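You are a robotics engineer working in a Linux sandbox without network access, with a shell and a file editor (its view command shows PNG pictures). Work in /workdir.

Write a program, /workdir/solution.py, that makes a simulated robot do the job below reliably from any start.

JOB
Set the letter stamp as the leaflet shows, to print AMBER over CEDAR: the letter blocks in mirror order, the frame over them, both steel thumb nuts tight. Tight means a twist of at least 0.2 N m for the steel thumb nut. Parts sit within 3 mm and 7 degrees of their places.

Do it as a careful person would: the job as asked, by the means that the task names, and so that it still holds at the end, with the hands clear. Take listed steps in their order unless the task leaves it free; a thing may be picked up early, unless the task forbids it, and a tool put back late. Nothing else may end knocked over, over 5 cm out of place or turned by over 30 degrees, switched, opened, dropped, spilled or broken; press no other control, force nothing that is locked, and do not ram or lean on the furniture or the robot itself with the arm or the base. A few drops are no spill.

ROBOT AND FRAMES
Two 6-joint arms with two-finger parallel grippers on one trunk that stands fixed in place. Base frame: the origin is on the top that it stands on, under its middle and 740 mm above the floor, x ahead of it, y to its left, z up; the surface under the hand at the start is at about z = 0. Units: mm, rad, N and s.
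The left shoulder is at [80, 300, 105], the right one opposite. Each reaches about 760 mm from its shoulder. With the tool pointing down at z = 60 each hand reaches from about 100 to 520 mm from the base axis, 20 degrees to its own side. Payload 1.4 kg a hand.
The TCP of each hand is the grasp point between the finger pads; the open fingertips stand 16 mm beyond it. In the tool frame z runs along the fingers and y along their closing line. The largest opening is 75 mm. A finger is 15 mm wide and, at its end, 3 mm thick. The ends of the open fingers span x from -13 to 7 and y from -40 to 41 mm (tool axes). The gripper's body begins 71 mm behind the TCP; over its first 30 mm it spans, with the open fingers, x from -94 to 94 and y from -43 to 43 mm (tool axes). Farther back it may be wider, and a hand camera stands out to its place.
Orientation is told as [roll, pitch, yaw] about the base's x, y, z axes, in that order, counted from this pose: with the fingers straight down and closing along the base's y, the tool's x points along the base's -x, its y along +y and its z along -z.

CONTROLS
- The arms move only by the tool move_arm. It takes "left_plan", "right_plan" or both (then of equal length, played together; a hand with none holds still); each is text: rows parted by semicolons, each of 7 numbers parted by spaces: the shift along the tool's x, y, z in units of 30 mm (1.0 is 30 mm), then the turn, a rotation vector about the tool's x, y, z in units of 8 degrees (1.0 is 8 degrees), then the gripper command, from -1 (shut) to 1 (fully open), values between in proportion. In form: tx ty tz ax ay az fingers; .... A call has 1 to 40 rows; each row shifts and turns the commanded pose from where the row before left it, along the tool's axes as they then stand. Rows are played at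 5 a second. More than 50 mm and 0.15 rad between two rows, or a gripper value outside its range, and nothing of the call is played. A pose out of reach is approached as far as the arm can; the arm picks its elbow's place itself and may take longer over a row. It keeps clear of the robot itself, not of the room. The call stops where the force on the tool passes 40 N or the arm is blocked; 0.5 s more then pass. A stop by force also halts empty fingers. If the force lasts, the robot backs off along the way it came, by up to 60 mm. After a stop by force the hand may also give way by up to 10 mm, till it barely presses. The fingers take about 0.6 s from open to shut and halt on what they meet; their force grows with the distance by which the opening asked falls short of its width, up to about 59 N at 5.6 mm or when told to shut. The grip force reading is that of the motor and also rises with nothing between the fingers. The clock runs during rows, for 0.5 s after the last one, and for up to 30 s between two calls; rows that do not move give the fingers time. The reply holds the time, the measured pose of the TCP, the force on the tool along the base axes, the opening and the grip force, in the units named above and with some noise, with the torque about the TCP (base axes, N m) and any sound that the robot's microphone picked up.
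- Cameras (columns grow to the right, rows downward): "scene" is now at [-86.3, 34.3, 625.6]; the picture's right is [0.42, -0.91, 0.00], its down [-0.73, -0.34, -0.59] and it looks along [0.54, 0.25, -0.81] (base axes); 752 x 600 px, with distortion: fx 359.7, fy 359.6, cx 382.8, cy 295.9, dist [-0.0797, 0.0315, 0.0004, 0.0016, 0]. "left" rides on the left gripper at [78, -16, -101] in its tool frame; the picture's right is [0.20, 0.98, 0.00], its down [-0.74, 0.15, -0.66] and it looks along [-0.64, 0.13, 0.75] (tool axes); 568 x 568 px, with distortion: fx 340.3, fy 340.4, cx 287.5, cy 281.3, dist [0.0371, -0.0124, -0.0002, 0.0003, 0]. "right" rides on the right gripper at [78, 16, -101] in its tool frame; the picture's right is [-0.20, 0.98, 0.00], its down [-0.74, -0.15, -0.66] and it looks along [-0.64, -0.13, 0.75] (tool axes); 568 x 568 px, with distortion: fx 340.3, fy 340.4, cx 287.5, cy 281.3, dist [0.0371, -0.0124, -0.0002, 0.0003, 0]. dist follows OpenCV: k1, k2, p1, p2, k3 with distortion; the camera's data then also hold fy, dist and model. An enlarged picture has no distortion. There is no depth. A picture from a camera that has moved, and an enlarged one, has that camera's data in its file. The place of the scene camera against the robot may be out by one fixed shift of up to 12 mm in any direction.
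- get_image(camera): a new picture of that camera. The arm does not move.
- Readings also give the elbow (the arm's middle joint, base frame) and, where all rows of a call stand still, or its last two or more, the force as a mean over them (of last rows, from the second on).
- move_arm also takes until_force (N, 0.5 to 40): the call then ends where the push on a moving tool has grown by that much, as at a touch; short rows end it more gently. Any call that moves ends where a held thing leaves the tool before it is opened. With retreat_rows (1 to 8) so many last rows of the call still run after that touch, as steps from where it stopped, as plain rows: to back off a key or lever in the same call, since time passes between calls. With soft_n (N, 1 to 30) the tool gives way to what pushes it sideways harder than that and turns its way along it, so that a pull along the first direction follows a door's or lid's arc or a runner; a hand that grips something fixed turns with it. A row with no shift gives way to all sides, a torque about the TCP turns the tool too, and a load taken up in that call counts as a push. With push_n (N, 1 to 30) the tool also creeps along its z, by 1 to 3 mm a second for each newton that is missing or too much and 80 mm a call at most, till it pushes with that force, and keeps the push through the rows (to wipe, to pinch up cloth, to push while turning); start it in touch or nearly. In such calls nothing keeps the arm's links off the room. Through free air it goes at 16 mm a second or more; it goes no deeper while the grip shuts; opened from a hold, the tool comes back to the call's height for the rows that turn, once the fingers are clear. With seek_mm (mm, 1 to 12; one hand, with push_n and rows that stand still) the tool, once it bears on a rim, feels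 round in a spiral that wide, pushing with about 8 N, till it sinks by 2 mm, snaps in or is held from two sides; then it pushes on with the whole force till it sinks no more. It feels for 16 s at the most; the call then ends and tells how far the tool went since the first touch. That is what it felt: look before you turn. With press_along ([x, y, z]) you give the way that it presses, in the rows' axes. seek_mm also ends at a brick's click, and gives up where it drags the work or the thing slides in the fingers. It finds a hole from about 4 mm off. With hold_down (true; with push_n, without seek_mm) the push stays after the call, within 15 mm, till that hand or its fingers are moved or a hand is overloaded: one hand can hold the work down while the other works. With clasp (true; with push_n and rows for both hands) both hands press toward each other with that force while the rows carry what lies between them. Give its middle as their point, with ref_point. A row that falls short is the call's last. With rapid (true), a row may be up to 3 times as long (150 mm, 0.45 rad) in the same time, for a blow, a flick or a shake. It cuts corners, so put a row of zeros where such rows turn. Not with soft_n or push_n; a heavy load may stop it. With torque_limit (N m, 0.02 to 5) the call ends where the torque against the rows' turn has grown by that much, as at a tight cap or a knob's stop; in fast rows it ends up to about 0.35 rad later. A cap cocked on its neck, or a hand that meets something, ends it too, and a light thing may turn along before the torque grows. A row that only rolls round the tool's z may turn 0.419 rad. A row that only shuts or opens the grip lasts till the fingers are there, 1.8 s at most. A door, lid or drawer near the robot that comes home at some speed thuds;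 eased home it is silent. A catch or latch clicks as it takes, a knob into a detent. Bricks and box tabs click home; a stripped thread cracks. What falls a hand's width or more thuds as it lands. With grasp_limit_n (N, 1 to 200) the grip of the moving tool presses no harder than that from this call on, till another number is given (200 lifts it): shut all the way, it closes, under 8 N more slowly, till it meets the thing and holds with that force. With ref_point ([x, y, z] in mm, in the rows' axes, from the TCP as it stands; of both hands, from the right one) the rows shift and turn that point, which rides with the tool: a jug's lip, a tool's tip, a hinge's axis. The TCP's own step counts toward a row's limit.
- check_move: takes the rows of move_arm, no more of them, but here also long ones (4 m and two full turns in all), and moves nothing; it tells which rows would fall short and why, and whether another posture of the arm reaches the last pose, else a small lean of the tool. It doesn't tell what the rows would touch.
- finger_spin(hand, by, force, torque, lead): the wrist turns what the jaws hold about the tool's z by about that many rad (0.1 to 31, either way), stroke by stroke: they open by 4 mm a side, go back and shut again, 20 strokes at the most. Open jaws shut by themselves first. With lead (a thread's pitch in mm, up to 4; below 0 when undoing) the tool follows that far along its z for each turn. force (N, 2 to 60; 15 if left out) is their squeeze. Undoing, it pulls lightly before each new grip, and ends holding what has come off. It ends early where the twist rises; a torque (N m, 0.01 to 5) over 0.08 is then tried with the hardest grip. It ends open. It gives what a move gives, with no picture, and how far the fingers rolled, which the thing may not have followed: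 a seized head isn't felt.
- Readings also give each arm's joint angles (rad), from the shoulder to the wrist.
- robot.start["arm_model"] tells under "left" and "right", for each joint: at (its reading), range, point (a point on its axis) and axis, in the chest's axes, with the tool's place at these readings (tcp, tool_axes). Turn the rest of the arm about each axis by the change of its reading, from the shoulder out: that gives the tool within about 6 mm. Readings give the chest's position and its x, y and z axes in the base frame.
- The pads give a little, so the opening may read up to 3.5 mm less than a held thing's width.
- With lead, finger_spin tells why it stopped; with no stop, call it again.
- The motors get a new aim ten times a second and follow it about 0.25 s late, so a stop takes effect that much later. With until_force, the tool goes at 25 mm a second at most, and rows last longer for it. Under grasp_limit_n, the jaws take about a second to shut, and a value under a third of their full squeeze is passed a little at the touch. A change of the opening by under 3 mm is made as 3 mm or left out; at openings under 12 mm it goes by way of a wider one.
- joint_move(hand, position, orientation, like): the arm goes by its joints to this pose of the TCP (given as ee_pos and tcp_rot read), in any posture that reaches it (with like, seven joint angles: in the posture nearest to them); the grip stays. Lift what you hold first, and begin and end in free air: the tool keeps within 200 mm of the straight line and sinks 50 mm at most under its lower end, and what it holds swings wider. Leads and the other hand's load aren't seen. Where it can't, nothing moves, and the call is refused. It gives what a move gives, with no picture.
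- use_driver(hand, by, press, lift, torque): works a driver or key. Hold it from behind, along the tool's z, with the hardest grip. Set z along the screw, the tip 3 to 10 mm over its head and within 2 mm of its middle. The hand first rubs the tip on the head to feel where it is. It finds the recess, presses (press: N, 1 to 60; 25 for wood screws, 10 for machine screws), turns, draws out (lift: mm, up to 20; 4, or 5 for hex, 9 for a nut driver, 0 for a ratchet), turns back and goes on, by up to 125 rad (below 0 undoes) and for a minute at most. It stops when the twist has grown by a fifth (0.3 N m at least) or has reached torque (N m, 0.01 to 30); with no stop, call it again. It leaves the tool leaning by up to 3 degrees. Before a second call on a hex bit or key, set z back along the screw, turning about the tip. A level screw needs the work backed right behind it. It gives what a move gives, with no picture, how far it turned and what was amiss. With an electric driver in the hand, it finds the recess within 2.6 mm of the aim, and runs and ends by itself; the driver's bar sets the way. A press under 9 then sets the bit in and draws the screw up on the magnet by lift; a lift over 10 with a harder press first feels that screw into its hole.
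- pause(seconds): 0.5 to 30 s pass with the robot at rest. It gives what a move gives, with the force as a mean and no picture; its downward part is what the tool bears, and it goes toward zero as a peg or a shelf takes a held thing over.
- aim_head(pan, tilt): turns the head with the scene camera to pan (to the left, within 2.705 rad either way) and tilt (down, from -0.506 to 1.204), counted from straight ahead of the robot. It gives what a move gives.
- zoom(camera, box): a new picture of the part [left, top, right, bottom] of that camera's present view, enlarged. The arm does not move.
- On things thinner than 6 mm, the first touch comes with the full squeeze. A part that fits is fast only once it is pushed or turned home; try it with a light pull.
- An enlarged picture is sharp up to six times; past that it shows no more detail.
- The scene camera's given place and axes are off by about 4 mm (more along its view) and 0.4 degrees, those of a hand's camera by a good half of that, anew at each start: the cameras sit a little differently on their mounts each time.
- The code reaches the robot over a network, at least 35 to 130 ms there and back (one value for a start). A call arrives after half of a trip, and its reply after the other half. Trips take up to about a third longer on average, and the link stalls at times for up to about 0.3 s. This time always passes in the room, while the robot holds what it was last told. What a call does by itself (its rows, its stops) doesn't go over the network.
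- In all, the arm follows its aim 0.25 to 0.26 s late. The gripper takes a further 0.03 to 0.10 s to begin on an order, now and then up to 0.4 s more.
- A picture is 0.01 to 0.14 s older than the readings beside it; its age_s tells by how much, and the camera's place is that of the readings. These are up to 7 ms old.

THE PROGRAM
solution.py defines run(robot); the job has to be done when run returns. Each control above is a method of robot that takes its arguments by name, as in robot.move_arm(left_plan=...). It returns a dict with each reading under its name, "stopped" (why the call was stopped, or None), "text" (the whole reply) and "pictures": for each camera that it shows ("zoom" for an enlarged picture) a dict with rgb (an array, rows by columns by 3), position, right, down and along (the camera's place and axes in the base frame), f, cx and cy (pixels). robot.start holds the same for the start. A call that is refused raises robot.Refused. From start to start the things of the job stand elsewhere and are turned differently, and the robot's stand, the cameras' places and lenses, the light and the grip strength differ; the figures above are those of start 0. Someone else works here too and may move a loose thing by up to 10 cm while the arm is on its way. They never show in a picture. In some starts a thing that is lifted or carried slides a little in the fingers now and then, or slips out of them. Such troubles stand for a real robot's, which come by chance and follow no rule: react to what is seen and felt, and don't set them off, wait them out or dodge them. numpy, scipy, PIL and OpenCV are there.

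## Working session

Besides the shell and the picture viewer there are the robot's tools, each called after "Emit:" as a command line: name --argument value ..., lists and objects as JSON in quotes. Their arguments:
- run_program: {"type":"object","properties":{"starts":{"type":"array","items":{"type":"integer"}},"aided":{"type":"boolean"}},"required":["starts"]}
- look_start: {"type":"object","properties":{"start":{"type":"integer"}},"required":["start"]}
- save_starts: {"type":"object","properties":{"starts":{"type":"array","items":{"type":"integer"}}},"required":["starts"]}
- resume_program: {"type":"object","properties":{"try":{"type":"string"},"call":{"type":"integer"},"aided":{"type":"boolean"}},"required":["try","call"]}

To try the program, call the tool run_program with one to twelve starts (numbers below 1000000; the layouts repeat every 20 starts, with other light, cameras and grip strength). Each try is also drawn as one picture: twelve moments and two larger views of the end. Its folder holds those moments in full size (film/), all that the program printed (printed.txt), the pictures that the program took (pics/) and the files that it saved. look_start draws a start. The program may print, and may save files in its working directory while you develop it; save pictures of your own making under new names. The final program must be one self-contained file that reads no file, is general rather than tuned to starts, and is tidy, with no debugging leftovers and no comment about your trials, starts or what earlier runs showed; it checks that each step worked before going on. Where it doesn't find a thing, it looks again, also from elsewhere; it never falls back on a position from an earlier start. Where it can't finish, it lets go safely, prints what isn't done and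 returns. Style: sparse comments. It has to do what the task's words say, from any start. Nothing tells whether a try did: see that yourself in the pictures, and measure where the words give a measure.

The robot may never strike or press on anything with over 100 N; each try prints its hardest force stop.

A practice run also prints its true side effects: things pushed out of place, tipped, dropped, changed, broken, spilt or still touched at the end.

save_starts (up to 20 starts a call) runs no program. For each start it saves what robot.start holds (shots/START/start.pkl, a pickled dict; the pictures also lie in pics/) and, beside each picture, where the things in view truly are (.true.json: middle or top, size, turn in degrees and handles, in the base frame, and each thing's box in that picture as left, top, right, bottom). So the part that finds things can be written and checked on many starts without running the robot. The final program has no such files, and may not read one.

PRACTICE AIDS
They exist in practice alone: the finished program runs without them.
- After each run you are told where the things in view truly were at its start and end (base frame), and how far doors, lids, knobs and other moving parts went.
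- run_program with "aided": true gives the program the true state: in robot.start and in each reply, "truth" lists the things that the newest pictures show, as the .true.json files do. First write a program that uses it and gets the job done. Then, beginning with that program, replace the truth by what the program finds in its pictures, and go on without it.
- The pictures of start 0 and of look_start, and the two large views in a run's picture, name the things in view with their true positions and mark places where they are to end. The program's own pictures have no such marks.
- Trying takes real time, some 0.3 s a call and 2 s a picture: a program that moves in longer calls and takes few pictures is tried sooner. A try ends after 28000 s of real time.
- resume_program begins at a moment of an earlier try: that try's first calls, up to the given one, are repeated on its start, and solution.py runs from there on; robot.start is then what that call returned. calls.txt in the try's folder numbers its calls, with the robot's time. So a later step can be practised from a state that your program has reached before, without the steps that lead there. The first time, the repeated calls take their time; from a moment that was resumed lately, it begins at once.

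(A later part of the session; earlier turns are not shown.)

```bash
cd /workdir && cat src/d_hand.py src/f_plan.py
```

```text
# ---------------------------------------------------------------- what is believed, the cameras and the hands

class Trouble(Exception):
    """A step didn't work."""


class Belief:
    """One Kalman filter over the errors of arms and cameras and the places of tray and holder."""

    def __init__(self):
        self.x, self.P = np.zeros(0), np.zeros((0, 0))

    def add(self, spread):
        block = slice(len(self.x), len(self.x) + len(spread))
        self.x = np.r_[self.x, np.zeros(len(spread))]
        self.P = np.pad(self.P, (0, len(spread)))
        self.loosen(block, spread)
        return block

    def loosen(self, block, spread, keep=1.):
        self.x[block] *= keep
        self.P[block] *= keep
        self.P[:, block] *= keep
        self.P[block, block] += np.diag(np.square(spread))

    def learn(self, C, S, moved, information):
        """Takes in a fit that moved a pose whose error is C x, with the covariance S before the fit."""
        gain = self.P @ C.T @ np.linalg.inv(S)
        self.x += gain @ moved
        self.P -= gain @ (S - np.linalg.inv(np.linalg.inv(S) + information)) @ gain.T


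class Head:
    """The scene camera."""

    def __init__(self, robot, belief):
        self.robot, self.belief = robot, belief
        self.block = belief.add([8, 8, 8] + [rad(.5)] * 3)
        self.wide = None

    @property
    def T(self):
        return nudged(self.wide.given, self.belief.x[self.block])

    def basis(self):
        return np.eye(6)

    def place(self, view):
        view.T = nudged(view.given, self.belief.x[self.block])
        return view

    def aim(self, pan, tilt):
        self.robot.aim_head(pan=pan, tilt=tilt)
        self.robot.pause(seconds=.5)
        self.belief.loosen(self.block, [1, 1, 1] + [rad(.1)] * 3)
        return self.picture()

    def picture(self):
        self.wide = View(self.robot.get_image(camera='scene')['pictures']['scene'])
        self.wide.balance()
        return self.place(self.wide)

    def zoom(self, points, margin):
        """An enlarged picture of some points and margin mm around them."""
        wide = self.place(self.wide)
        uv = wide.project(points)
        middle = (uv.min(0) + uv.max(0)) / 2
        half = np.ptp(uv, axis=0) / 2 + margin * wide.f / wide.local(points)[:, 2].mean()
        half = np.array([1.25, 1.]) * min(280., max(half[0] / 1.25, half[1], 40.))
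        middle = np.clip(middle, half, (wide.w, wide.h) - half)
        box = [int(v) for v in (*(middle - half), *(middle + half))]
        return self.place(View(self.robot.zoom(camera='scene', box=box)['pictures']['zoom'], wide.cast))


class Hand:
    """One arm with its gripper and camera. Poses called M are as the arm reads them, those called T are true."""

    PLAY = np.array([1., 1., .8, rad(.3), rad(.3), rad(.3)])

    def __init__(self, robot, belief, side):
        start = robot.start
        self.robot, self.belief, self.side = robot, belief, side
        self.chain = Chain(start['arm_model'][side], pose(start['chest position'], np.array(start['chest axes']).T))
        self.block = belief.add(np.r_[[rad(2.2)] * 6, [rad(.7)] * 4, [1.] * 3, self.PLAY])
        self.play = slice(self.block.stop - 6, self.block.stop)
        self.note(start)
        self.aim, self.opening = self.M, 75.
        self.lenses, self.mount, self.cast, self.visited = {}, np.eye(4), (0, 0), []

    def note(self, reply):
        self.reply = reply
        turned = Rotation.from_euler('xyz', reply[self.side + '_tcp_rot']).as_matrix()
        self.M = pose(reply[self.side + '_ee_pos'], turned @ TOOL_DOWN)
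        self.width = reply[self.side + '_width']

    def basis(self, M=None):
        """How the true pose depends on joint offsets, sag under the hand's weight, the arm's foot and play."""
        M = self.M if M is None else M
        J = self.chain.forward(self.chain.solve(M)[0])[1]
        lever = J[2] + np.cross(J[3:].T, M[:3, :3] @ (-25, 0, -120))[:, 2]
        return np.c_[J, J[:, 1:5] * lever[1:5] / (300, 300, 100, 100), np.eye(6)[:, :3], np.eye(6)]

    def true(self, M):
        return nudged(M, self.basis(M) @ self.belief.x[self.block])

    @property
    def T(self):
        return self.true(self.M)

    def command(self, T):
        """The pose to ask for so that the hand truly gets to T."""
        M = T
        for _ in range(2):
            M = nudged(M, gap(T, self.true(M)))
        return M

    def knows(self, T):
        """Whether it has looked from about that pose before, so that its errors there are known."""
        return any(norm(gap(U, T) / (150, 150, 999, 1.1, 1.1, 1.1)) < 1 for U in self.visited)

    # pictures

    def place(self, view):
        view.T = self.T @ self.mount @ self.lenses[view.lens]
        return view

    def picture(self, lens='wide'):
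        if lens == 'wide':
            view = View(self.robot.get_image(camera=self.side)['pictures'][self.side])
            self.cast = view.balance(GRIPPER_IN_VIEW)
        else:
            view = View(self.robot.zoom(camera=self.side, box=CLOSE_UP)['pictures']['zoom'], self.cast)
        view.lens = lens
        self.M = view.given @ inv(self.lenses.setdefault(lens, inv(self.M) @ view.given))
        view.T = self.mount @ self.lenses[lens]
        for hull in finger_hulls(self.width):
            view.cover(hull, .55 * view.f[0] / 140)
        self.visited.append(self.T)
        return self.place(view)

    def find_fingers(self):
        """Sets the camera's place on the gripper by where it sees the open fingers."""
        view = View(self.robot.get_image(camera=self.side)['pictures'][self.side])
        view.T = self.lenses.setdefault('wide', inv(self.M) @ view.given)
        shape, covariance = finger_shape(self.width), doubt([2.5] * 3 + [rad(.2)] * 3)
        guesses = [pose(U[:3, 3]) for U in search_edges(shape, [np.eye(4)], view, 9, keep=2)] + [np.eye(4)]
        fit = max((fit_edges(shape, U, [view], covariance, 5, prior=np.eye(4), spacing=7) for U in guesses),
                  key=lambda f: f.support)
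        if fit.support > .75:
            self.mount = inv(fit.T)
        return fit.support > .75

    # moves

    def run(self, poses, openings=None, rest=0, **options):
        """Plays one row for each pose. Returns why it stopped early, if it did."""
        poses = list(poses) or [self.aim]
        openings = [self.opening] * len(poses) if openings is None else list(openings)
        poses = [self.chain.nearest(M) for M in poses]
        steps = [(M, opening) for start, end, opening in zip([self.aim] + poses, poses, openings)
                 for M in self.line(end, 45, start)] + [(poses[-1], openings[-1])] * rest
        before, stopped = self.M, None
        for first in range(0, len(steps), 40):
            rows = []
            for M, self.opening in steps[first:first + 40]:
                step, self.aim = inv(self.aim) @ M, M
                rows.append((*step[:3, 3] / 30, *turn_vector(step) / rad(8), self.opening / 37.5 - 1))
            plan = ';'.join(' '.join('%.5f' % v for v in row) for row in rows)
            self.note(self.robot.move_arm(**{self.side + '_plan': plan}, **options))
            stopped, short = self.reply['stopped'], 'out of reach' in self.reply['text']
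            if short and norm(gap(self.M, self.aim) * (1, 1, 1, 100, 100, 100)) > 20:
                stopped = stopped or 'out of reach'
            if stopped or short:
                self.aim = self.M
            if stopped:
                break
        self.moved(before)
        return stopped

    def moved(self, before):
        d = gap(self.M, before)
        keep = math.exp(-(norm(d[:3]) + 100 * norm(d[3:]) + 8) / 150)
        self.belief.loosen(self.play, self.PLAY * math.sqrt(1 - keep ** 2), keep)

    def line(self, M, step=12., start=None, least=1):
        """Poses along the straight way to M."""
        start = self.aim if start is None else start
        d = gap(M, start)
        n = max(least, math.ceil(max(norm(d[:3]) / step, norm(d[3:]) / min(.145, step / 100))))
        return [nudged(start, d * (i + 1) / n) for i in range(n)]

    def reachable(self, M):
        """M, leant outward as far as the arm needs."""
        axis = np.cross(np.r_[M[:2, 3] - self.chain.point[0, :2], 0], UP)
        for lean in np.radians(np.arange(0, 62, 2.)):
            leant = nudged(M, np.r_[0, 0, 0, axis / norm(axis) * lean])
            if self.chain.solve(leant)[1] > .04:
                return leant
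        return M

    def polar(self, M):
        """A pose as bearing, distance and height from the arm's foot, then lean and roll from that bearing."""
        d = M[:2, 3] - self.chain.point[0, :2]
        bearing = math.atan2(d[1], d[0])
        R = turn(-bearing * UP) @ M[:3, :3]
        lean = np.cross(-UP, R[:, 2])
        lean *= math.atan2(norm(lean), -R[2, 2]) / max(norm(lean), 1e-9)
        return np.array([bearing, norm(d), M[2, 3], lean[0], lean[1], hand_yaw(turn(-lean) @ R)])

    def unpolar(self, bearing, distance, z, lean_x, lean_y, roll):
        local = pose((distance, 0, z), turn((lean_x, lean_y, 0)) @ turn(roll * UP) @ TOOL_DOWN)
        return flat(*self.chain.point[0, :2], 0, bearing) @ local

    def way(self, M, height):
        """Poses up to a height, round the arm's foot and down to M."""
        a, b = self.polar(self.aim), self.polar(M)
        top = (0, 0, 1, 0, 0, 0)
        corners = [a, a + np.multiply(top, max(0, height - a[2])), b + np.multiply(top, max(0, height - b[2])), b]
        poses = [self.aim]
        for (p, q), step in zip(zip(corners, corners[1:]), (14, 28, 18)):
            n = math.ceil(norm((q - p) * (p[1], 1, 1, 250, 250, 220)) / step * 1.3)
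            for t in np.arange(1, n + 1) / max(n, 1):
                eased = t - .3 * math.sin(2 * math.pi * t) / (2 * math.pi)
                poses += self.line(self.reachable(self.unpolar(*(p + (q - p) * eased))), 40, poses[-1])
        return poses[1:]

    def wind_up(self, M, start, rise):
        """Poses that come down on M with the slack of the gears always taken up the same way."""
        above = shifted(M, rise * UP)
        q = self.chain.solve(above)[0]
        wound = nudged(above, self.chain.forward(q)[1] @ np.radians(WIND_UP))
        return (self.line(wound, 10, start, 2) + [wound] + self.line(above, 10, wound, 3) + [above]
                + self.line(M, 6, above))

    def come_to(self, M, rise, height=None):
        """Comes down on M from rise mm above it; with a height, from afar and at that height."""
        if height is None:
            poses = self.line(shifted(self.aim, rise * UP), 10)
        else:
            poses = self.way(shifted(M, rise * UP), height)
        self.check(self.run(poses + self.wind_up(M, (poses or [self.aim])[-1], rise), rest=2))

    def slide(self, d, step=6., rest=0):
        self.check(self.run(self.line(shifted(self.aim, d), step), rest=rest))

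    def check(self, stopped):
        if stopped:
            raise Trouble('the %s hand stopped: %s' % (self.side, stopped))

    def set_opening(self, opening, step=75.):
        start = self.width if self.opening < self.width else self.opening
        n = max(1, math.ceil(abs(opening - start) / step))
        openings = np.linspace(start, opening, n + 1)[1:]
        self.run([self.aim] * n, openings, rest=1)

    def grip(self, width):
        """Shuts the fingers gently on something of about that width; tells whether they hold it."""
        openings = list(np.arange(self.opening - 3.1, width - 7, -3.1)) + [0.]
        self.run([self.aim] * len(openings), openings, rest=1)
        return self.holds(width)

    def holds(self, width):
        return width - 4.2 < self.width < width + 1.2


CLOSE_UP, GRIPPER_IN_VIEW = [137, 80, 437, 380], np.s_[440:540, 150:400]
WIND_UP = (1., 0, 0, 0, 2.1, 2.5)


# ---------------------------------------------------------------- grips and routes

CLEAR = 52.
LEANS = (0, -7, 7, -14, 14, -21, 21)


class Grip:
    """A way to hold a part: the tool's pose in the part's axes, with the fingertips at a height."""

    def __init__(self, width, height, yaw, lean, offset=.8, depth=0.):
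        self.width, self.opening, self.lean, self.cost = width, min(75., width + 12), lean, (lean / 12) ** 2
        self.T = hand_down(0, 0, height, rad(yaw)) @ pose(R=turn((0, rad(lean), 0))) @ pose((offset, 0, depth - TIP))


def letter_grips(yaws=(0, 90, 180, 270), neighbours=()):
    """The fingers have to pass the letter's neighbours on the sides given."""
    profile = np.concatenate([np.linspace((7.3, 0, TIP), (7.9, 0, -14), 30),
                              np.linspace((-5.7, 0, TIP), (-26.5, 0, -14), 30)])
    grips = []
    for yaw, lean, offset in itertools.product(yaws, LEANS, (1.2, 3.5, -.5) if neighbours else (1.2,)):
        grip = Grip(13 if yaw % 180 else 15, LETTER_TOP - 10.3 + abs(lean) / 14, yaw, lean, offset)
        grip.cost += abs(offset - 1.2) / 8
        P = apply(grip.T, profile)
        for side in neighbours:
            reach = (side * P[P[:, 2] < LETTER_TOP - 3.3, 0]).max()
            grip.cost += 2 * max(0., reach - (PITCH - 7.3)) ** 2 + 2 * (side * grip.T[0, 0] > 0)
        grips.append(grip)
    return grips


def frame_grips(room):
    """The fingertips reach below the frame as far as there is room under it."""
    return [Grip(2 * FRAME_HALF[1], 6.5 * abs(math.sin(rad(lean))) - min(4.5, room - .8), yaw, lean)
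            for yaw in (0, 180) for lean in range(-24, 25, 4)]


def fallen_grips(name):
    """Grips from all round, each with the tilt from which the part still drops onto its foot."""
    for lean, depth in itertools.product(range(-180, 180, 5), (5.5, 3.5, 1.5)):
        steep = abs(lean) <= 70
        if kind(name) == 'nut':
            ways = [(25.4, 0., yaw, 24) for yaw in range(0, 360, 20)]
        else:
            ways = ([(15, 3.5 + depth / 4, yaw, 18) if steep else (20, -5., yaw, 18) for yaw in (0, 180)]
                    + [(13, 2. * steep, yaw, 28) for yaw in (90, 270)])
        for width, height, yaw, tilt in ways:
            grip = Grip(width, height, yaw, lean, 0., depth)
            grip.cost = (5.5 - depth) / (1 if kind(name) == 'nut' else 3)
            yield grip, tilt
        for end in (-1, 1) if kind(name) == 'letter' and lean % 15 == 0 else ():
            # Held by its ends, a letter can only be laid on its side.
            grip = Grip(GLYPH_TOP, 0, 0, lean, 0., depth)
            grip.T, grip.lean, grip.cost = pose(R=turn((end * math.pi / 2, 0, 0))) @ grip.T, 90, 3 - depth / 3
            yield grip, 1


BAR_GRIPS = [Grip(2 * FRAME_BAR, .8 + 6.5 * abs(math.sin(rad(lean))), yaw, lean) for yaw in (0, 180) for lean in LEANS]
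NUT_GRIPS = [Grip(25.4, NUT_BOSS + 1.5, yaw, lean) for yaw in range(0, 360, 30) for lean in LEANS]


class Leg:
    """One carry: which hand takes the part how, and where to."""

    def __init__(self, cost=math.inf, hand=None, grip=None, goal=None, last=True):
        self.cost, self.hand, self.grip, self.goal, self.last = cost, hand, grip, goal, last


class Planner:
    def __init__(self, world):
        self.world, self.setbacks = world, []

    def strain(self, hand, T, rise=26., obstacles=None):
        """The cost of working at T: high near the joints' limits, near other things and where it went wrong before."""
        if hand.chain.solve(T)[1] < -.1:
            return math.inf
        M = hand.command(T)
        margin = min(hand.chain.solve(shifted(M, z * UP))[1] for z in (-3, rise))
        if margin < .045:
            return math.inf
        again = sum(math.exp(-norm(gap(U, T) / (25, 25, 99, .2, .2, .2)) ** 2) for U in self.setbacks)
        room = self.world.clearance(T, obstacles)
        return (max(0., .2 - margin) / .08) ** 2 + (max(0., 20 - room) / 7) ** 2 + 3 * again

    @staticmethod
    def crowding(T, grip, others):
        """The cost of the fingers' coming near other parts as they close at T."""
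        P = np.concatenate([(FINGER + (0, width / 2, 0)) * (1, side, 1)
                            for width in (grip.width, grip.opening) for side in (-1, 1)])
        short = max(0., 2.5 - others.distance(apply(T, P)))
        return short * min(3 * short, 8.)

    def leg(self, part, start, goals, grips, busy, limit=math.inf):
        best, others = Leg(limit), self.world.around(part)
        for hand, grip in itertools.product(self.world.hands, sorted(grips, key=lambda g: g.cost)):
            cost = grip.cost + 3. * (busy not in (None, hand))
            cost += self.strain(hand, start @ grip.T) if cost < best.cost else 0
            cost += self.crowding(start @ grip.T, grip, others) if cost < best.cost else 0
            for goal in goals:
                total = cost + .3 * norm(gap(goal, start)[3:])
                total += self.strain(hand, goal @ grip.T) if total < best.cost else 0
                if total < best.cost:
                    best = Leg(total, hand, grip, goal)
        return best

    def route(self, part, goals, grips, any_grips, busy):
        """The next leg towards one of the goals; it may be to a stop where the part is gripped anew."""
        best = self.leg(part, part.T, goals, grips, busy)
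        for angle in (-90, 90, -120, 120, -60, 60, -150, 150) if best.cost > 10 and part.name in LETTERS else ():
            stop = part.T @ flat(0, 0, 0, rad(angle))
            first = self.leg(part, part.T, [stop], any_grips, busy, best.cost - 9)
            if first.hand:
                second = self.leg(part, stop, goals, grips, first.hand, best.cost - 9 - first.cost)
                if second.hand:
                    best = Leg(first.cost + 9 + second.cost, first.hand, first.grip, stop, False)
        return best

    def free_places(self, part, obstacles):
        """Level places with nothing near, best first, and what speaks against each."""
        world, places = self.world, []
        for x, y in itertools.product(range(130, 500, 30), range(-300, 301, 30)):
            p = np.array([x, y, world.ground((x, y, 0))])
            ring = p + [(r * math.cos(a), r * math.sin(a), 4) for r in (0, 14, 28) for a in np.arange(12) * math.pi / 6]
            if (p[2] < RIM and obstacles.distance(ring) > 3 and world.before_leaflet(p) > 50
                    and world.off_clutter(p[None]) > 45):
                places.append(((max(0., world.nearest(p).outside(p)) / 40) ** 2 + norm(p - part.T[:3, 3]) / 150, p))
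        return sorted(places, key=lambda place: place[0])[:30]

    def pick_ups(self, part, obstacles, busy):
        """For each hand the best ways to pick up a fallen part and let it go upright, on its side or on its head:
        their cost, the grip, the hand's lean as it lets go, and the quarter turns that are then left."""
        best = collections.defaultdict(lambda: (80,))
        for grip, tilt in fallen_grips(part.name):
            T = part.T @ grip.T
            if T[2, 2] > -.78 or T[2, 0] < -.37:
                continue
            crowding = self.crowding(T, grip, obstacles) + grip.cost + 12 * (1 + T[2, 2]) + 20 * min(0., T[2, 0]) ** 2
            for hand in self.world.hands:
                strain = None
                for left, lean in itertools.product((0, -1, 1, 2), (0, -14, 14, -28, -38, -44)):
                    askew = abs(wrap(grip.lean - 90 * left - lean, 360)) / (20 if left else tilt)
                    cost = crowding + 4 * askew ** 2 + (lean / 30) ** 2 + 3. * (busy is not hand) + 25 * abs(left)
                    if askew <= 1 and cost < best[hand, left, lean][0]:
                        strain = self.strain(hand, T, 22, obstacles) if strain is None else strain
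                        if cost + strain < best[hand, left, lean][0]:
                            best[hand, left, lean] = cost + strain, hand, grip, lean, left
        return sorted((way for way in best.values() if way[1:]), key=lambda way: way[0])

    def righting(self, part, busy):
        """The leg that stands a fallen part up in a free place, or lays it where that can be done next."""
        best, obstacles = Leg(), self.world.obstacles(part)
        places = self.free_places(part, obstacles)
        for first, hand, grip, lean, left in self.pick_ups(part, obstacles, busy)[:8]:
            for (second, place), yaw in itertools.product(places, np.radians(range(0, 360, 30))):
                goal = hand_down(*place, yaw) @ pose(R=turn((0, rad(lean), 0)) @ grip.T[:3, :3].T)
                goal[2, 3] += place[2] - apply(goal, part.shape.edges)[..., 2].min()
                cost = first + second
                cost += self.strain(hand, goal @ grip.T, 22, obstacles) if cost < best.cost else 0
                cost += self.crowding(goal @ grip.T, grip, obstacles) if cost < best.cost else 0
                if left and cost < best.cost:
                    again = pose(place) @ Grip(0, 6, deg(yaw) + 180 * (left > 0), 30).T
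                    cost += min(self.strain(other, again, 22, obstacles) for other in self.world.hands)
                if cost < best.cost:
                    best = Leg(cost, hand, grip, goal, not left)
        return best

    def stroke(self, nut, busy):
        """The hand that can turn a nut best, and the yaws between which it can."""
        for limit in (4, 8, 16):
            ways = []
            for hand in self.world.hands:
                run = []
                for yaw in hand.polar(nut)[0] + np.radians(np.arange(-105, 106, 5)):
                    easy = self.strain(hand, flat(*nut[:3, 3], yaw) @ NUT_GRIPS[0].T, 14) < limit
                    run = run + [yaw] if easy else []
                    if run and yaw - run[0] > .9:
                        ways.append((min(yaw - run[0], 3.) + .5 * (hand is busy), hand, yaw, max(run[0], yaw - 3.3)))
            if ways:
                return max(ways, key=lambda way: way[0])[1:]
        raise Trouble('no hand has room to turn the nut')
```

```bash
cd /workdir && cat src/e_world.py
```

```text
# ---------------------------------------------------------------- the things on the table

class Landmark:
    """The tray or the holder: it lies flat, and the parts on it tell the cameras where they are."""

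    def __init__(self, belief, name, shape, half, colour):
        self.belief, self.name, self.shape, self.half, self.colour = belief, name, shape, half, colour
        self.block, self.known = belief.add([0, 0, 0]), False

    @property
    def T(self):
        x, y, yaw = self.belief.x[self.block]
        return flat(x, y, 0, yaw)

    def put(self, T, spread=10.):
        self.belief.loosen(self.block, [spread, spread, rad(.3 * spread)], 0.)
        self.belief.x[self.block] = T[0, 3], T[1, 3], yaw_of(T)

    def corners(self, height, margin=0.):
        x, y = np.add(self.half, margin)
        return apply(self.T, box_corners((-x, -y, 0), (x, y, height)))

    def outside(self, point):
        """How far a point lies beyond its outline."""
        return max(abs(apply(inv(self.T), point)[:2]) - self.half)


def label(name):
    return 'letter ' + name if name in LETTERS else name


def kind(name):
    return 'letter' if name in LETTERS else name.split()[-1]


class Part:
    """A letter block, the frame or a nut. It goes with its base: a landmark or a hand."""

    def __init__(self, name, T, base, seat=None, eye=None):
        self.name, self.shape, self.seat = name, SHAPES[name], seat
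        self.label = label(name)
        self.base, self.local = base, inv(base.T) @ T
        self.home, self.gripped, self.eye = None, None, eye

    @property
    def T(self):
        return self.base.T @ self.local

    def put(self, T, base=None):
        self.base = base or self.base
        self.local = inv(self.base.T) @ T

    def square(self):
        """The pads have centred the part between them and turned it to their faces."""
        R = self.local[:3, :3]
        if kind(self.name) == 'nut':
            face = np.cross(R[:, 2], np.cross((0, 1, 0), R[:, 2]))
        else:
            face = R[:, np.argmax(abs(R[1]))]
        self.local = pose(self.local[:3, 3] * (1, 0, 1), turn(np.cross(face, (0, np.sign(face[1]), 0))) @ R)

    def slid(self):
        d = gap(self.local, self.gripped)
        return norm(d[:3]) + 10 * norm(d[3:])


def best_fit(name, view, starts, covariance, others, prior=None):
    """The best fit of one part by itself, from some poses."""
    scale = view.f[0] / view.local(starts[0][:3, 3])[2]
    reach, spacing = (1.3, 1.6) if name in LETTERS else (3., 2.5)
    return max((fit_edges(SHAPES[name], T, [view], covariance, reach, others, prior, max(5., spacing * scale))
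                for T in starts), key=lambda fit: fit.support * min(1., fit.count / 15))


def frame_aslant(view, guess, level, others):
    """The best fit of a frame that leans on something: from a guess, or from a level pose with one end raised."""
    starts = [level @ pose((x, 0, 0), turn((0, math.copysign(slope, x), 0))) @ pose((-x, 0, 0))
              for x in (-FRAME_HALF[0], FRAME_HALF[0]) for slope in (.1, .2)]
    starts += [level, guess] + search_edges(FRAME, [guess], view, 12, others, keep=1)
    for _ in range(4):
        fit = best_fit('frame', view, starts, doubt((3, 3, 4, .08, .05, .04), guess), others)
        starts = [fit.T]
    return fit


def distinct(found):
    """Of some scores and poses, the best at each place, best first."""
    best = []
    for score, T in sorted(found, key=lambda one: -one[0]):
        if all(norm(T[:3, 3] - U[:3, 3]) > 10 for _, U in best):
            best.append((score, T))
    return best


class World:
    def __init__(self, robot):
        self.robot, self.belief = robot, Belief()
        self.head = Head(robot, self.belief)
        self.hands = [Hand(robot, self.belief, side) for side in ('left', 'right')]
        self.tray = Landmark(self.belief, 'tray', TRAY, TRAY_HALF, 'wood')
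        self.holder = Landmark(self.belief, 'holder', HOLDER, HOLDER_HALF, 'brass')
        self.parts, self.oriented, self.lettered = [], False, False
        self.clutter, self.leaflet = {}, None
        self.spares, self.upset, self.awkward = {}, False, []

    def loose(self, name):
        return [p for p in self.parts if p.name == name and p.seat is None]

    def seated(self, seat):
        return next((p for p in self.parts if p.seat == seat), None)

    def held(self):
        return next((p for p in self.parts if p.base in self.hands), None)

    def fallen(self):
        return [p for p in self.parts if p.name in FALLEN]

    def wanted(self):
        """The names of the parts to keep track of: the spare letters too, once something has fallen."""
        return [name for name, _ in SEATS] + list(self.spares) * self.upset

    def missing(self):
        names = collections.Counter(self.wanted()) - collections.Counter(p.name for p in self.parts)
        fallen = collections.Counter(kind(p.name) for p in self.fallen())
        return collections.Counter(map(kind, names.elements())) - fallen

    def strays(self):
        """The spare letters that a fall has put out of their places."""
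        gaps = {p.name: gap(p.T, self.tray.T @ self.spares[p.name]) for p in self.parts if p.name in self.spares}
        return [name for name in self.spares if self.upset
                and (name not in gaps or norm(gaps[name][:2]) > 30 or abs(gaps[name][5]) > .4)]

    def nearest(self, point):
        return min((self.tray, self.holder), key=lambda mark: mark.outside(point))

    def ground(self, point):
        return RIM if self.holder.outside(point) < 0 else TRAY_FLOOR if self.tray.outside(point) < 0 else 0.

    def around(self, *things):
        """All that may hide some things."""
        return Shape.joined([(t.shape, t.T) for t in self.parts + [self.holder] if t not in things])

    def obstacles(self, but):
        fixed = [(RAIL_BARS, self.tray.T @ pose((*RAILS_AT, 0))), (STUDS, self.holder.T), (TABLE, np.eye(4))]
        return Shape.joined(fixed + [(t.shape, t.T) for t in self.parts + [self.holder, self.tray] if t is not but])

    # following what is known

    def sight(self, eye, view, mark, without=None):
        """Lays a landmark and its parts on a picture, and learns from that where the camera and the landmark are."""
        members = [p for p in self.parts if p.base is mark and p is not without and p.name not in FALLEN]
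        shape = Shape.joined([(mark.shape, np.eye(4))] + [(p.shape, p.local) for p in members])
        L, others = mark.T, self.around(mark, *members)
        carry = np.eye(6)
        carry[:3, 3:] = np.cross(np.eye(3), L[:3, 3] - eye.T[:3, 3]).T
        C = np.zeros((6, len(self.belief.x)))
        C[:, eye.block] = -carry @ eye.basis()
        C[[0, 1, 5], mark.block] = np.eye(3)

        def covariance():
            return C @ self.belief.P @ C.T + doubt([.1] * 3 + [rad(.05)] * 3)

        def search():
            lean = 1.5 * max(spread[3:5])
            for tilt in ((0, 0), (lean, 0), (-lean, 0), (0, lean), (0, -lean))[:5 if lean > rad(1.5) else 1]:
                poses = variants(nudged(L, np.r_[0, 0, 0, tilt, 0]), steps(2 * spread[5], rad(3)),
                                 steps(1.5 * spread[2], norm(view.local(L[:3, 3])) / 25))
                yield from search_edges(shape, poses, view, 12 + 3 * max(spread[:2]), others, mark.colour)

        def fitted(U, slack):
            S = covariance() + doubt(slack)
            fit = fit_edges(shape, U, [view], S, 4.5, others, L)
            for _ in range(4 if fit.support < .9 else 0):
                again = fit_edges(shape, fit.T, [view], S, 6, others, L)
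                if again.support < fit.support + .01:
                    break
                fit = again
            fit.pull = (fit.information + np.linalg.inv(S)) @ gap(fit.T, L)
            return fit

        def moved():
            return np.linalg.solve(fit.information + np.linalg.inv(covariance()), fit.pull)

        spread, fit = np.sqrt(np.diag(covariance())), None
        veiled = any(p.base is eye for p in self.loose('frame'))
        eye.place(view)
        if max(spread[:3]) < 2.5:
            fit, free = fitted(L, [0] * 6), fitted(L, [3] * 3 + [.012] * 3)
            fit = free if free.support > fit.support + .015 else fit
        if not fit or fit.support < (.66 if veiled else .76) or fit.count < 25:
            bar = max(.7, fit.support + .08) if fit else .7
            for U in search():
                other = fitted(U, (3, 3, 2, .005, .005, .02))
                if other.count > 25 and other.support > bar and shape.match(view, other.T, mark.colour, others) > .62:
                    fit, bar = other, other.support
                if bar > .85:
                    break
        if not fit or fit.count < (12 if fit.support > .9 else 25):
            return None
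        if mark is self.holder and fit.support < .9 and not veiled:
            # The row of pockets also fits fairly well one pocket off.
            other = max((fitted(fit.T @ pose((x, 0, 0)), (15, 15, 8, .015, .015, .02)) for x in (-PITCH, PITCH)),
                        key=lambda other: other.support)
            fit = other if other.support > fit.support + .05 and other.count > .7 * fit.count else fit
        if fit.support < (.55 if shape.match(view, fit.T, mark.colour, others) > .9 else .66):
            return None
        surprise = gap(fit.T, L)
        if surprise @ np.linalg.solve(covariance(), moved()) > 25:
            self.belief.loosen(mark.block, abs(surprise[[0, 1, 5]]) * (norm(surprise[:2]) > 4) + (.3, .3, .002))
            if eye in self.hands:
                self.belief.loosen(eye.play, np.minimum(abs(surprise), [3] * 3 + [.015] * 3))
        self.belief.learn(C, covariance(), moved(), fit.information)
        eye.place(view)
        if fit.support < .85:
            self.adjust(members, view)
        return fit

    def adjust(self, parts, view):
        """Parts have some play where they stand: lays each on the picture by itself."""
        for part in parts:
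            covariance = doubt((.6, .6, .02, 1e-4, 1e-4, 1e-4 if part.name == 'nut' else .01))
            fit = best_fit(part.name, view, [part.T], covariance, self.around(part))
            if fit.count > 25 and fit.support > .85:
                part.put(fit.T)

    def in_hand(self, part, view, standing=False):
        """Measures how a held part sits between the fingers. It may have slid along the pads, or been pushed
        aside by them where it still stands."""
        name, tool, others = part.name, part.base.T, self.around(part)
        step = 1.5 if name in LETTERS else 3.
        if name in FALLEN:
            starts = [shifted(part.T, x * tool[:3, 0]) for x in steps(3, step)]
            fit = best_fit(name, view, starts, doubt((1.5, .2, 1, .004, .1, .004), tool), others)
        elif standing:
            covariance = doubt((1, 1, .15, .003, .003, 1e-4 if name == 'nut' else .01), part.T)
            fit = best_fit(name, view, [shifted(part.T, x * tool[:3, 0]) for x in steps(3, step)], covariance, others)
        else:
            fit = best_fit(name, view, [part.T], doubt((.4, .15, .4, .004, .012, .004), tool), others)
        if fit.support < .82 and not standing:
            pads = pose((0, 0, TIP - 5))
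            starts = [tool @ pads @ pose((x, 0, z), turn((0, angle, 0))) @ inv(pads) @ part.local for x, z, angle in
                      itertools.product(steps(7, step), (0,) if name in LETTERS else steps(4, 4), steps(.2, .1))]
            other = best_fit(name, view, starts, doubt((1.5, .2, 1.5, .004, .04, .004), tool), others)
            for _ in range(3):
                other = best_fit(name, view, [other.T], doubt((3, .2, 3, .004, .1, .004), tool), others, part.T)
            if other.support > fit.support + .1:
                fit = other
        if fit.support > .55:
            part.put(fit.T)
        elif name not in FALLEN:
            raise Trouble('the %s is not seen in the hand' % part.label)
        return fit

    def check_seat(self, seat, view):
        """Looks whether its part sits in a seat of the holder, and notes what it finds.
        The frame and the nuts may still be some way up their studs."""
        name, T = SEATS[seat][0], self.holder.T @ SEATS[seat][1]
        self.parts = [p for p in self.parts if p.seat != seat]
        rises, spread, bar = {'nut': ((0, 2.5, 5, 7.5), (.2, .2, 2, .01, .01, 1e-4), .6),
                              'frame': ((0, 3, 6), (.5, .5, 1.5, .01, .01, .005), .7)
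                              }.get(name, ((0,), (.4, .4, 1, .01, .01, .02), .85))
        shape = SHAPES[name]
        fit = best_fit(name, view, [shifted(T, z * UP) for z in rises], doubt(spread, T), self.around())
        rise = np.clip(gap(fit.T, T)[2], 0, rises[-1])
        T = shifted(T, rise * UP * (rise > 2.5 or name == 'nut'))
        if name in LETTERS and shape.likeness(view, fit.T) > .5:
            bar = .7
        if fit.support > bar and fit.count > 12 and abs(apply(fit.T, shape.edges) - apply(T, shape.edges)).max() < 3:
            self.parts.append(Part(name, T, self.holder, seat))
        return fit

    # finding things

    def rests(self, name, T, eye):
        """The poses in which a part looks as at T and has something under it."""
        ray = eye - apply(T, (0, 0, SHAPES[name].top))
        on_holder = (RIM, *{'frame': (STUD_TOP,), 'nut': (NUT_SEAT,)}.get(name, (NUT_SEAT, RIM - POCKET_DEPTH)))
        for z in (0., TRAY_FLOOR, RAILS, *on_holder):
            U = shifted(T, ray * (z - T[2, 3]) / ray[2])
            if self.holder.outside(U[:3, 3]) < 0:
                levels = on_holder
            elif name == 'frame' and max(abs(apply(inv(self.tray.T), U[:3, 3])[:2] - RAILS_AT) - (45, 35)) < 0:
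                levels = (RAILS,)
            else:
                levels = (TRAY_FLOOR,) if self.tray.outside(U[:3, 3]) < 0 else (0.,)
            if z in levels:
                yield U

    def identify(self, guesses, view, part=None):
        """The name and pose that fit best among some guesses for one part, if any fits well."""
        best, others = (0., None), self.around(part)
        for rank, (name, T) in enumerate(guesses):
            covariance = doubt((2, 2, .05, 1e-4, 1e-4, 1e-4 if name == 'nut' else .1))
            level = flat(*T[:3, 3], yaw_of(T))
            fit = best_fit(name, view, list(self.rests(name, level, view.T[:3, 3])) or [level], covariance, others)
            fit = best_fit(name, view, [fit.T], covariance, others)
            if name == 'frame' and fit.support < .85:
                aslant = frame_aslant(view, T, fit.T, others)
                fit = aslant if aslant.support > fit.support + .05 else fit
            likeness, front = 1., 0.
            if name in LETTERS:
                likeness, front = SHAPES[name].likeness(view, fit.T), SHAPES[name].front(view, fit.T, others)
            if name == 'nut':
                upended = [shifted(fit.T, z * UP) @ pose(R=turn((math.pi, 0, 0))) for z in (5.6, MIDDLE['nut'])]
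< truncated lines 307-344 >
...e frame over it; a nut on a stud is not loose."""
        if kind(name) == 'nut' and STUDS.distance(apply(inv(self.holder.T), T[None, :3, 3]) * (1, 1, 0)) < 6:
            return True
        for part in self.parts:
            d, near = apply(inv(part.T), T[:3, 3]), within + 7 * ('nut' in (name, part.name))
            if part.name == 'frame' != name:
                if name not in LETTERS and d[2] < 0 and max(abs(d[:2]) - FRAME_HALF) < 0:
                    return True
            elif norm(gap(part.T, T)[:2]) < near and (name != 'frame' or part.name == name):
                return True
        return False

    def tumbled(self, name, view, middle, half, part=None):
        """Scores and poses of fallen parts, any way up, within half mm of a point. They lie on the ground,
        or else on the line of sight along which the part given was seen before."""
        shape, eye, others, props = FALLEN[name], view.T[:3, 3], self.around(part), self.obstacles(part)
        colour = 'cream' if kind(name) == 'letter' else 'steel'
        near, beside = (view.centred(middle, half + 20, 1.5) for _ in range(2))
        for other in self.parts:
            if other is not part and other.name != 'frame':
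                near.cover(apply(other.T, other.shape.edges.reshape(-1, 3) * .8 + (0, 0, 2)), 0)
        beside.free &= near.free
        beside.cover(self.holder.corners(RIM), 0)
        leaning, level = doubt((2, 2, .5, .2, .2, .2)), doubt((2, 2, 1, .01, .01, .2))
        if part:
            sight = (middle - part.eye) / norm(middle - part.eye)
            leaning[:3, :3] = 1.2 ** 2 * np.eye(3) + 15 ** 2 * np.outer(sight, sight)

        def placed(T, grounded):
            ray = (T[:3, 3] - eye) / norm(T[:3, 3] - eye)
            if grounded:
                return shifted(T, ray * (self.ground(T[:3, 3]) - apply(T, shape.edges)[..., 2].min()) / ray[2])
            weight = np.linalg.solve(leaning[:3, :3], ray)
            return shifted(T, ray * (weight @ (middle - T[:3, 3])) / (weight @ ray))

        def propped(T):
            P = apply(T, np.r_[shape.spots[:, :3], shape.edges[:, 0]])
            return self.holder.outside(T[:3, 3]) < 0 or props.distance(P[P[:, 2] > self.ground(T[:3, 3]) + 4.5]) < 4

        def fitted(T, covariance):
            anchor = middle if part and covariance is leaning else T[:3, 3]
            fit = best_fit(name, view, [T], covariance, others, pose(anchor, T[:3, :3]))
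            if fit.support > .55:
                fit = best_fit(name, view, [fit.T], covariance, others, pose(anchor, fit.T[:3, :3]))
            match = shape.match(view, fit.T, colour, others)
            free = near.shows(near.project(apply(fit.T, shape.spots[:, :3]))).mean()
            contrast = max(shape.stands_out(near, fit.T), shape.stands_out(beside, fit.T))
            score = (fit.support + .5 * contrast + .25 * (match + dark_end(name, view, fit.T)) + .2 * free
                     + .002 * min(fit.count, 70) + (.1 if covariance is level else 0 if propped(fit.T) else -.3) - .75)
            return score * (fit.count > (22 if part else 35) and match > .45), fit.T

        found, tried, poses = [], [], [pose(middle, R) for R in ATTITUDES[name]]
        for picture in (near, beside)[:2 if beside.free.mean() < near.free.mean() - .03 else 1]:
            for T in search_edges(shape, poses, picture, half, None, colour, 2, 250, 1 if part else 4):
                T = placed(T, not part)
                if (sum(norm(T[:3, 3] - p) < 8 for p in tried) < (25 if part else 7) and self.in_the_open(T[:3, 3])
                        and (part or not self.taken(name, T, 9))):
                    tried.append(T[:3, 3])
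                    found.append(fitted(T, leaning))
        for score, T in distinct(found)[:3]:
            if score > .5:
                found += [fitted(placed(pose(T[:3, 3], R), True), level) for R in RESTING[name]]
            if score > .5 and kind(name) == 'nut':
                found += [fitted(placed(pose(T[:3, 3], R), not part), leaning) for R in ATTITUDES[name]]
        return [(score, T) for score, T in distinct(found) if score > (.92 if part else 1.)]

    def gather_fallen(self, views):
        """Looks for what is still missing in any pose, in some pictures of places."""
        for name in (name for name in FALLEN if kind(name) in self.missing()):
            found = [(score - .05 * self.failures(T) - max(0., self.nearest(T[:3, 3]).outside(T[:3, 3]) - 80) / 800,
                      T, view.T[:3, 3])
                     for view, middle in views for score, T in self.tumbled(name, view, middle, 95)]
            for score, T, eye in sorted(found, key=lambda one: -one[0]):
                if score > .95 and kind(name) in self.missing() and not self.taken(name, T, 12):
                    self.parts.append(Part(name, T, self.nearest(T[:3, 3]), eye=eye))
                    self.upset = True

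    def failures(self, T):
        """How often a hand came for a part at T in vain."""
        return sum(norm((p - T[:3, 3])[:2]) < 15 for p in self.awkward)

    def find(self, part, view):
        """Measures a loose part anew from close by, and reads it again if it is a letter."""
        name, top = part.name, apply(part.T, (0, 0, part.shape.top))
        guesses = [(name, part.T)]
        if name in FALLEN:
            starts = search_edges(part.shape, [part.T], view, 8, self.around(part), keep=2) + [part.T]
            starts = [pose(T[:3, 3], part.T[:3, :3]) for T in starts]
            fit = best_fit(name, view, starts, doubt((2, 2, .5, .005, .005, .03)), self.around(part), part.T)
            found = (name, fit.T if fit.support > .6 else part.T) if fit.support > .4 else None
        else:
            for place in letter_guesses(view, top, 6, 2.)[:1] if name in LETTERS else ():
                guesses = place + guesses + [(name, pose(place[0][1][:3, 3], part.T[:3, :3]))]
            if name == 'nut':
                guesses += [(name, T) for T in outline_guesses(NUT, view, top, 8, (0,), 1)]
            found = self.identify(guesses, view, part) or self.identify([(name, part.T)], view, part)
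        if not found or found[0] != name:
            raise Trouble('the %s is not where it was' % part.label)
        part.put(found[1])

    def patch(self, view, mark):
        """The likeliest pose of a landmark, by its colour alone."""
        cell, half, level = 4., mark.half, mark.shape.top / 2
        X, Y = np.meshgrid(np.arange(-40, 680, cell), np.arange(-520, 520, cell))
        uv = view.project(np.stack([X, Y, X * 0 + level], -1))
        seen = np.where(view.shows(uv), view.sample(view.colour(mark.colour), uv), -1).astype(np.float32)
        reach = np.arange(-(half[0] + 50) // cell, (half[0] + 50) // cell + 1) * cell
        A, B = np.meshgrid(reach, reach)
        best, anchor = (-1., None), (int(np.argmin(abs(reach))),) * 2
        for yaw in np.radians(np.arange(-180, 0, 3)):
            out = np.maximum(abs(A * math.cos(yaw) + B * math.sin(yaw)) - half[0],
                             abs(B * math.cos(yaw) - A * math.sin(yaw)) - half[1])
            inside, edge, outside = out < 0, (out < 0) & (out > -14), (out > 4) & (out < 18)
            kernel = inside / inside.sum() + edge / edge.sum() - outside / outside.sum()
            score = cv2.filter2D(seen, -1, kernel, anchor=anchor, borderType=cv2.BORDER_REPLICATE)
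            i = np.unravel_index(score.argmax(), score.shape)
            best = max(best, (score[i], flat(X[i], Y[i], 0, yaw)), key=lambda b: b[0])
        return best[1]

    def locate(self, mark, wide):
        """Finds a landmark with the scene camera, near where it was or else anywhere; gives an enlarged picture."""
        before, anywhere = mark.T, self.patch(wide, mark)
        if mark.known and abs(gap(anywhere, before)[5]) > math.pi / 2:
            anywhere = anywhere @ flat(0, 0, 0, math.pi)
        guesses = ((before, 5), (anywhere, 10), (before, 35)) if mark.known else ((anywhere, 10), (anywhere, 30))
        for T, spread in guesses:
            mark.put(T, spread)
            view = self.head.zoom(mark.corners(30), 2.5 * spread)
            if self.sight(self.head, view, mark):
                self.oriented &= mark is self.tray or norm(gap(mark.T, before)[:2]) < 5
                mark.known = True
                return view
        mark.put(before)
        raise Trouble('the %s is not in sight' % mark.name)

    def orient(self, view):
        """Turns the holder's axes so that its red strip is in front, if the picture shows a long side well."""
        T = self.holder.T
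        eye = apply(inv(T), view.T[:3, 3])
        side = math.copysign(1, eye[1])
        P = np.array([(x, side * 36.1, z) for x in np.linspace(-25, 25, 11) for z in (11.5, 13, 14.5)])
        P = P[HOLDER.visible(P, view, T, Shape.joined([(p.shape, p.T) for p in self.parts + [self.tray]]))]
        facing = (abs(eye[1]) - 36) / norm(eye)
        if len(P) > 12 and facing > .1:
            uv = view.project(apply(T, P))
            red, brass = ((view.sample(view.colour(name), uv) > 0).mean() for name in ('red', 'brass'))
            self.oriented = red > .5 or (brass > .8 and facing > .25)
            if self.oriented and (side > 0) == (red > .5):
                self.belief.x[self.holder.block.start + 2] += math.pi

    def check_seats(self, view):
        """Once all the letters have been seen in their pockets, the frame may hide them."""
        for seat in range(10 * self.lettered, len(SEATS)):
            self.check_seat(seat, view)
        self.lettered = all(map(self.seated, range(10)))

    def tiles(self):
        """Places to look at: the tray and the holder first, then the table round them."""
        first = list(apply(self.tray.T, [(-80, 0, 20), (80, 0, 20)])) + [apply(self.holder.T, (0, 0, 20))]
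        rest = [np.array([x, y, 20.]) for x in range(130, 600, 150) for y in range(-375, 400, 150)]
        return first + sorted(rest, key=lambda p: min(self.tray.outside(p), self.holder.outside(p)))

    def survey(self, pan, tilt):
        """Finds everything anew with the scene camera."""
        wide = self.head.aim(pan, tilt)
        self.parts = [p for p in self.parts if p.seat is not None or p is self.held()]
        self.locate(self.tray, wide)
        if self.leaflet is None:
            self.leaflet = self.tray.T @ pose((0, 100, 0))
        view = self.locate(self.holder, wide)
        if not self.oriented:
            self.orient(view)
        self.check_seats(view)
        views = []
        for i, middle in enumerate(self.tiles()):
            if (i < 2 or self.missing() and (i < 3 or not self.fallen())) and wide.shows(wide.project(middle), 30):
                views.append((self.head.zoom(middle[None], 120), middle))
                self.gather(*views[-1], 95)
            if i > 1 and views:
                self.gather_fallen(views)
                views = []
        if not self.spares:
            self.spares = {p.name: p.local for p in self.parts
                           if p.base is self.tray and p.name in LETTERS and p.name not in self.wanted()}
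        self.map_clutter(self.head.place(wide))

    def map_clutter(self, view):
        """Takes every outline outside the job's things for the top of something low, and of something tall.
        For each height it maps how far a place is from these things."""
        for mark in (self.tray, self.holder):
            view.cover(mark.corners(45, 4), 3)
        for part in self.parts:
            view.cover(apply(part.T, part.shape.edges.reshape(-1, 3)), 6)
        tone = cv2.GaussianBlur(view.tone, (0, 0), .8)
        slopes = [cv2.Sobel(tone, cv2.CV_32F, *o, scale=1 / 8) for o in ((1, 0), (0, 1))]
        steep = np.linalg.norm(np.concatenate(slopes, 2), axis=2)
        v, u = np.nonzero((steep > .06) & (view.free > 0))
        for z in (LOW, TALL):
            P = view.on_level(np.c_[u, v], z)
            local, filled = apply(inv(self.tray.T), P), np.zeros((MAP_SIZE, MAP_SIZE), np.uint8)
            filled[map_cells(P[(local[:, 1] < 0) | (abs(local[:, 0]) > 165)])] = 1
            filled = cv2.morphologyEx(filled, cv2.MORPH_CLOSE, cv2.getStructuringElement(cv2.MORPH_ELLIPSE, (5, 5)))
            _, labels, stats, _ = cv2.connectedComponentsWithStats(filled)
            filled &= stats[labels, cv2.CC_STAT_AREA] > 5
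            outside, inside = (cv2.distanceTransform(a, cv2.DIST_L2, 5) for a in (1 - filled, filled))
            self.clutter[z] = (outside - inside) * MAP_CELL

    def off_clutter(self, P):
        """How far the points P stay from the clutter, beside or above it; below 0 they are in it."""
        return min(np.maximum(beside[map_cells(P)], P[:, 2] - z + 8).min() for z, beside in self.clutter.items())

    def before_leaflet(self, P):
        """How far points lie in front of the leaflet, which leans back behind the tray."""
        P = apply(inv(self.leaflet), P)
        return .2 * P[..., 2] - P[..., 1]

    def before_robot(self, P):
        """How far points lie from the robot's trunk and the feet of its arms."""
        posts = ((-15, 0, 40), *((*hand.chain.point[0, :2], 60) for hand in self.hands))
        return np.min([np.hypot(P[..., 0] - x, P[..., 1] - y) - r for x, y, r in posts], 0)

    def in_the_open(self, point):
        return self.before_leaflet(point) > 12 and self.before_robot(point) > 45

    def clearance(self, T, obstacles=None):
        """Roughly how far the gripper's bulk stays from the table's things, the leaflet and the robot.
        It has to stay above the things of the job, unless these are given as obstacles."""
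        P = apply(T, GRIPPER if obstacles is None else UNDERSIDE)
        room = min(P[:, 2].min() - 48 if obstacles is None else 4 * obstacles.distance(P) - 32,
                   self.before_leaflet(P).min(), self.before_robot(P).min())
        if room < -15:
            return -math.inf
        apart = self.off_clutter(P)
        return min(room, apart, 2.5 * apart - 7.5 if obstacles is None else 4 * apart - 40)


def map_cells(P):
    return tuple(np.clip(np.rint(P[:, :2] / MAP_CELL) + MAP_SIZE // 2, 0, MAP_SIZE - 1).astype(int).T)


LOW, TALL, MAP_CELL, MAP_SIZE = 32., 104., 4., 400
FINGER = np.concatenate([np.linspace((x0, y0, TIP), (x1, y1, -14), 8)
                         for x0, x1 in ((-5.7, -26.5), (.8, -9), (7.3, 7.9)) for y0, y1 in ((0, 0), (2.5, 6.8))])
GRIPPER = np.array([(x, s * y, z) for s in (-1, 1) for x, y, z in
                    ((-100, 0, -52), (-100, 48, -58), (-45, 48, -58), (12, 48, -58), (-60, 25, -45), (55, 30, -85),
                     (96, 38, -80), (96, 0, -80), (100, 38, -125), (-90, 45, -160), (5, 45, -160))], float)
UNDERSIDE = np.concatenate([GRIPPER] + [np.linspace(a, b, 6) * (1, s, 1) for s in (-1, 1) for a, b in (
    ((-100, 0, -52), (-100, 48, -58)), ((96, 0, -80), (96, 38, -80)), ((-100, 48, -58), (12, 48, -58)),
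    ((-70, 0, -56), (-70, 48, -56)), ((70, 0, -85), (70, 35, -85)), ((-27, 16, -14), (-60, 25, -45)))])
```

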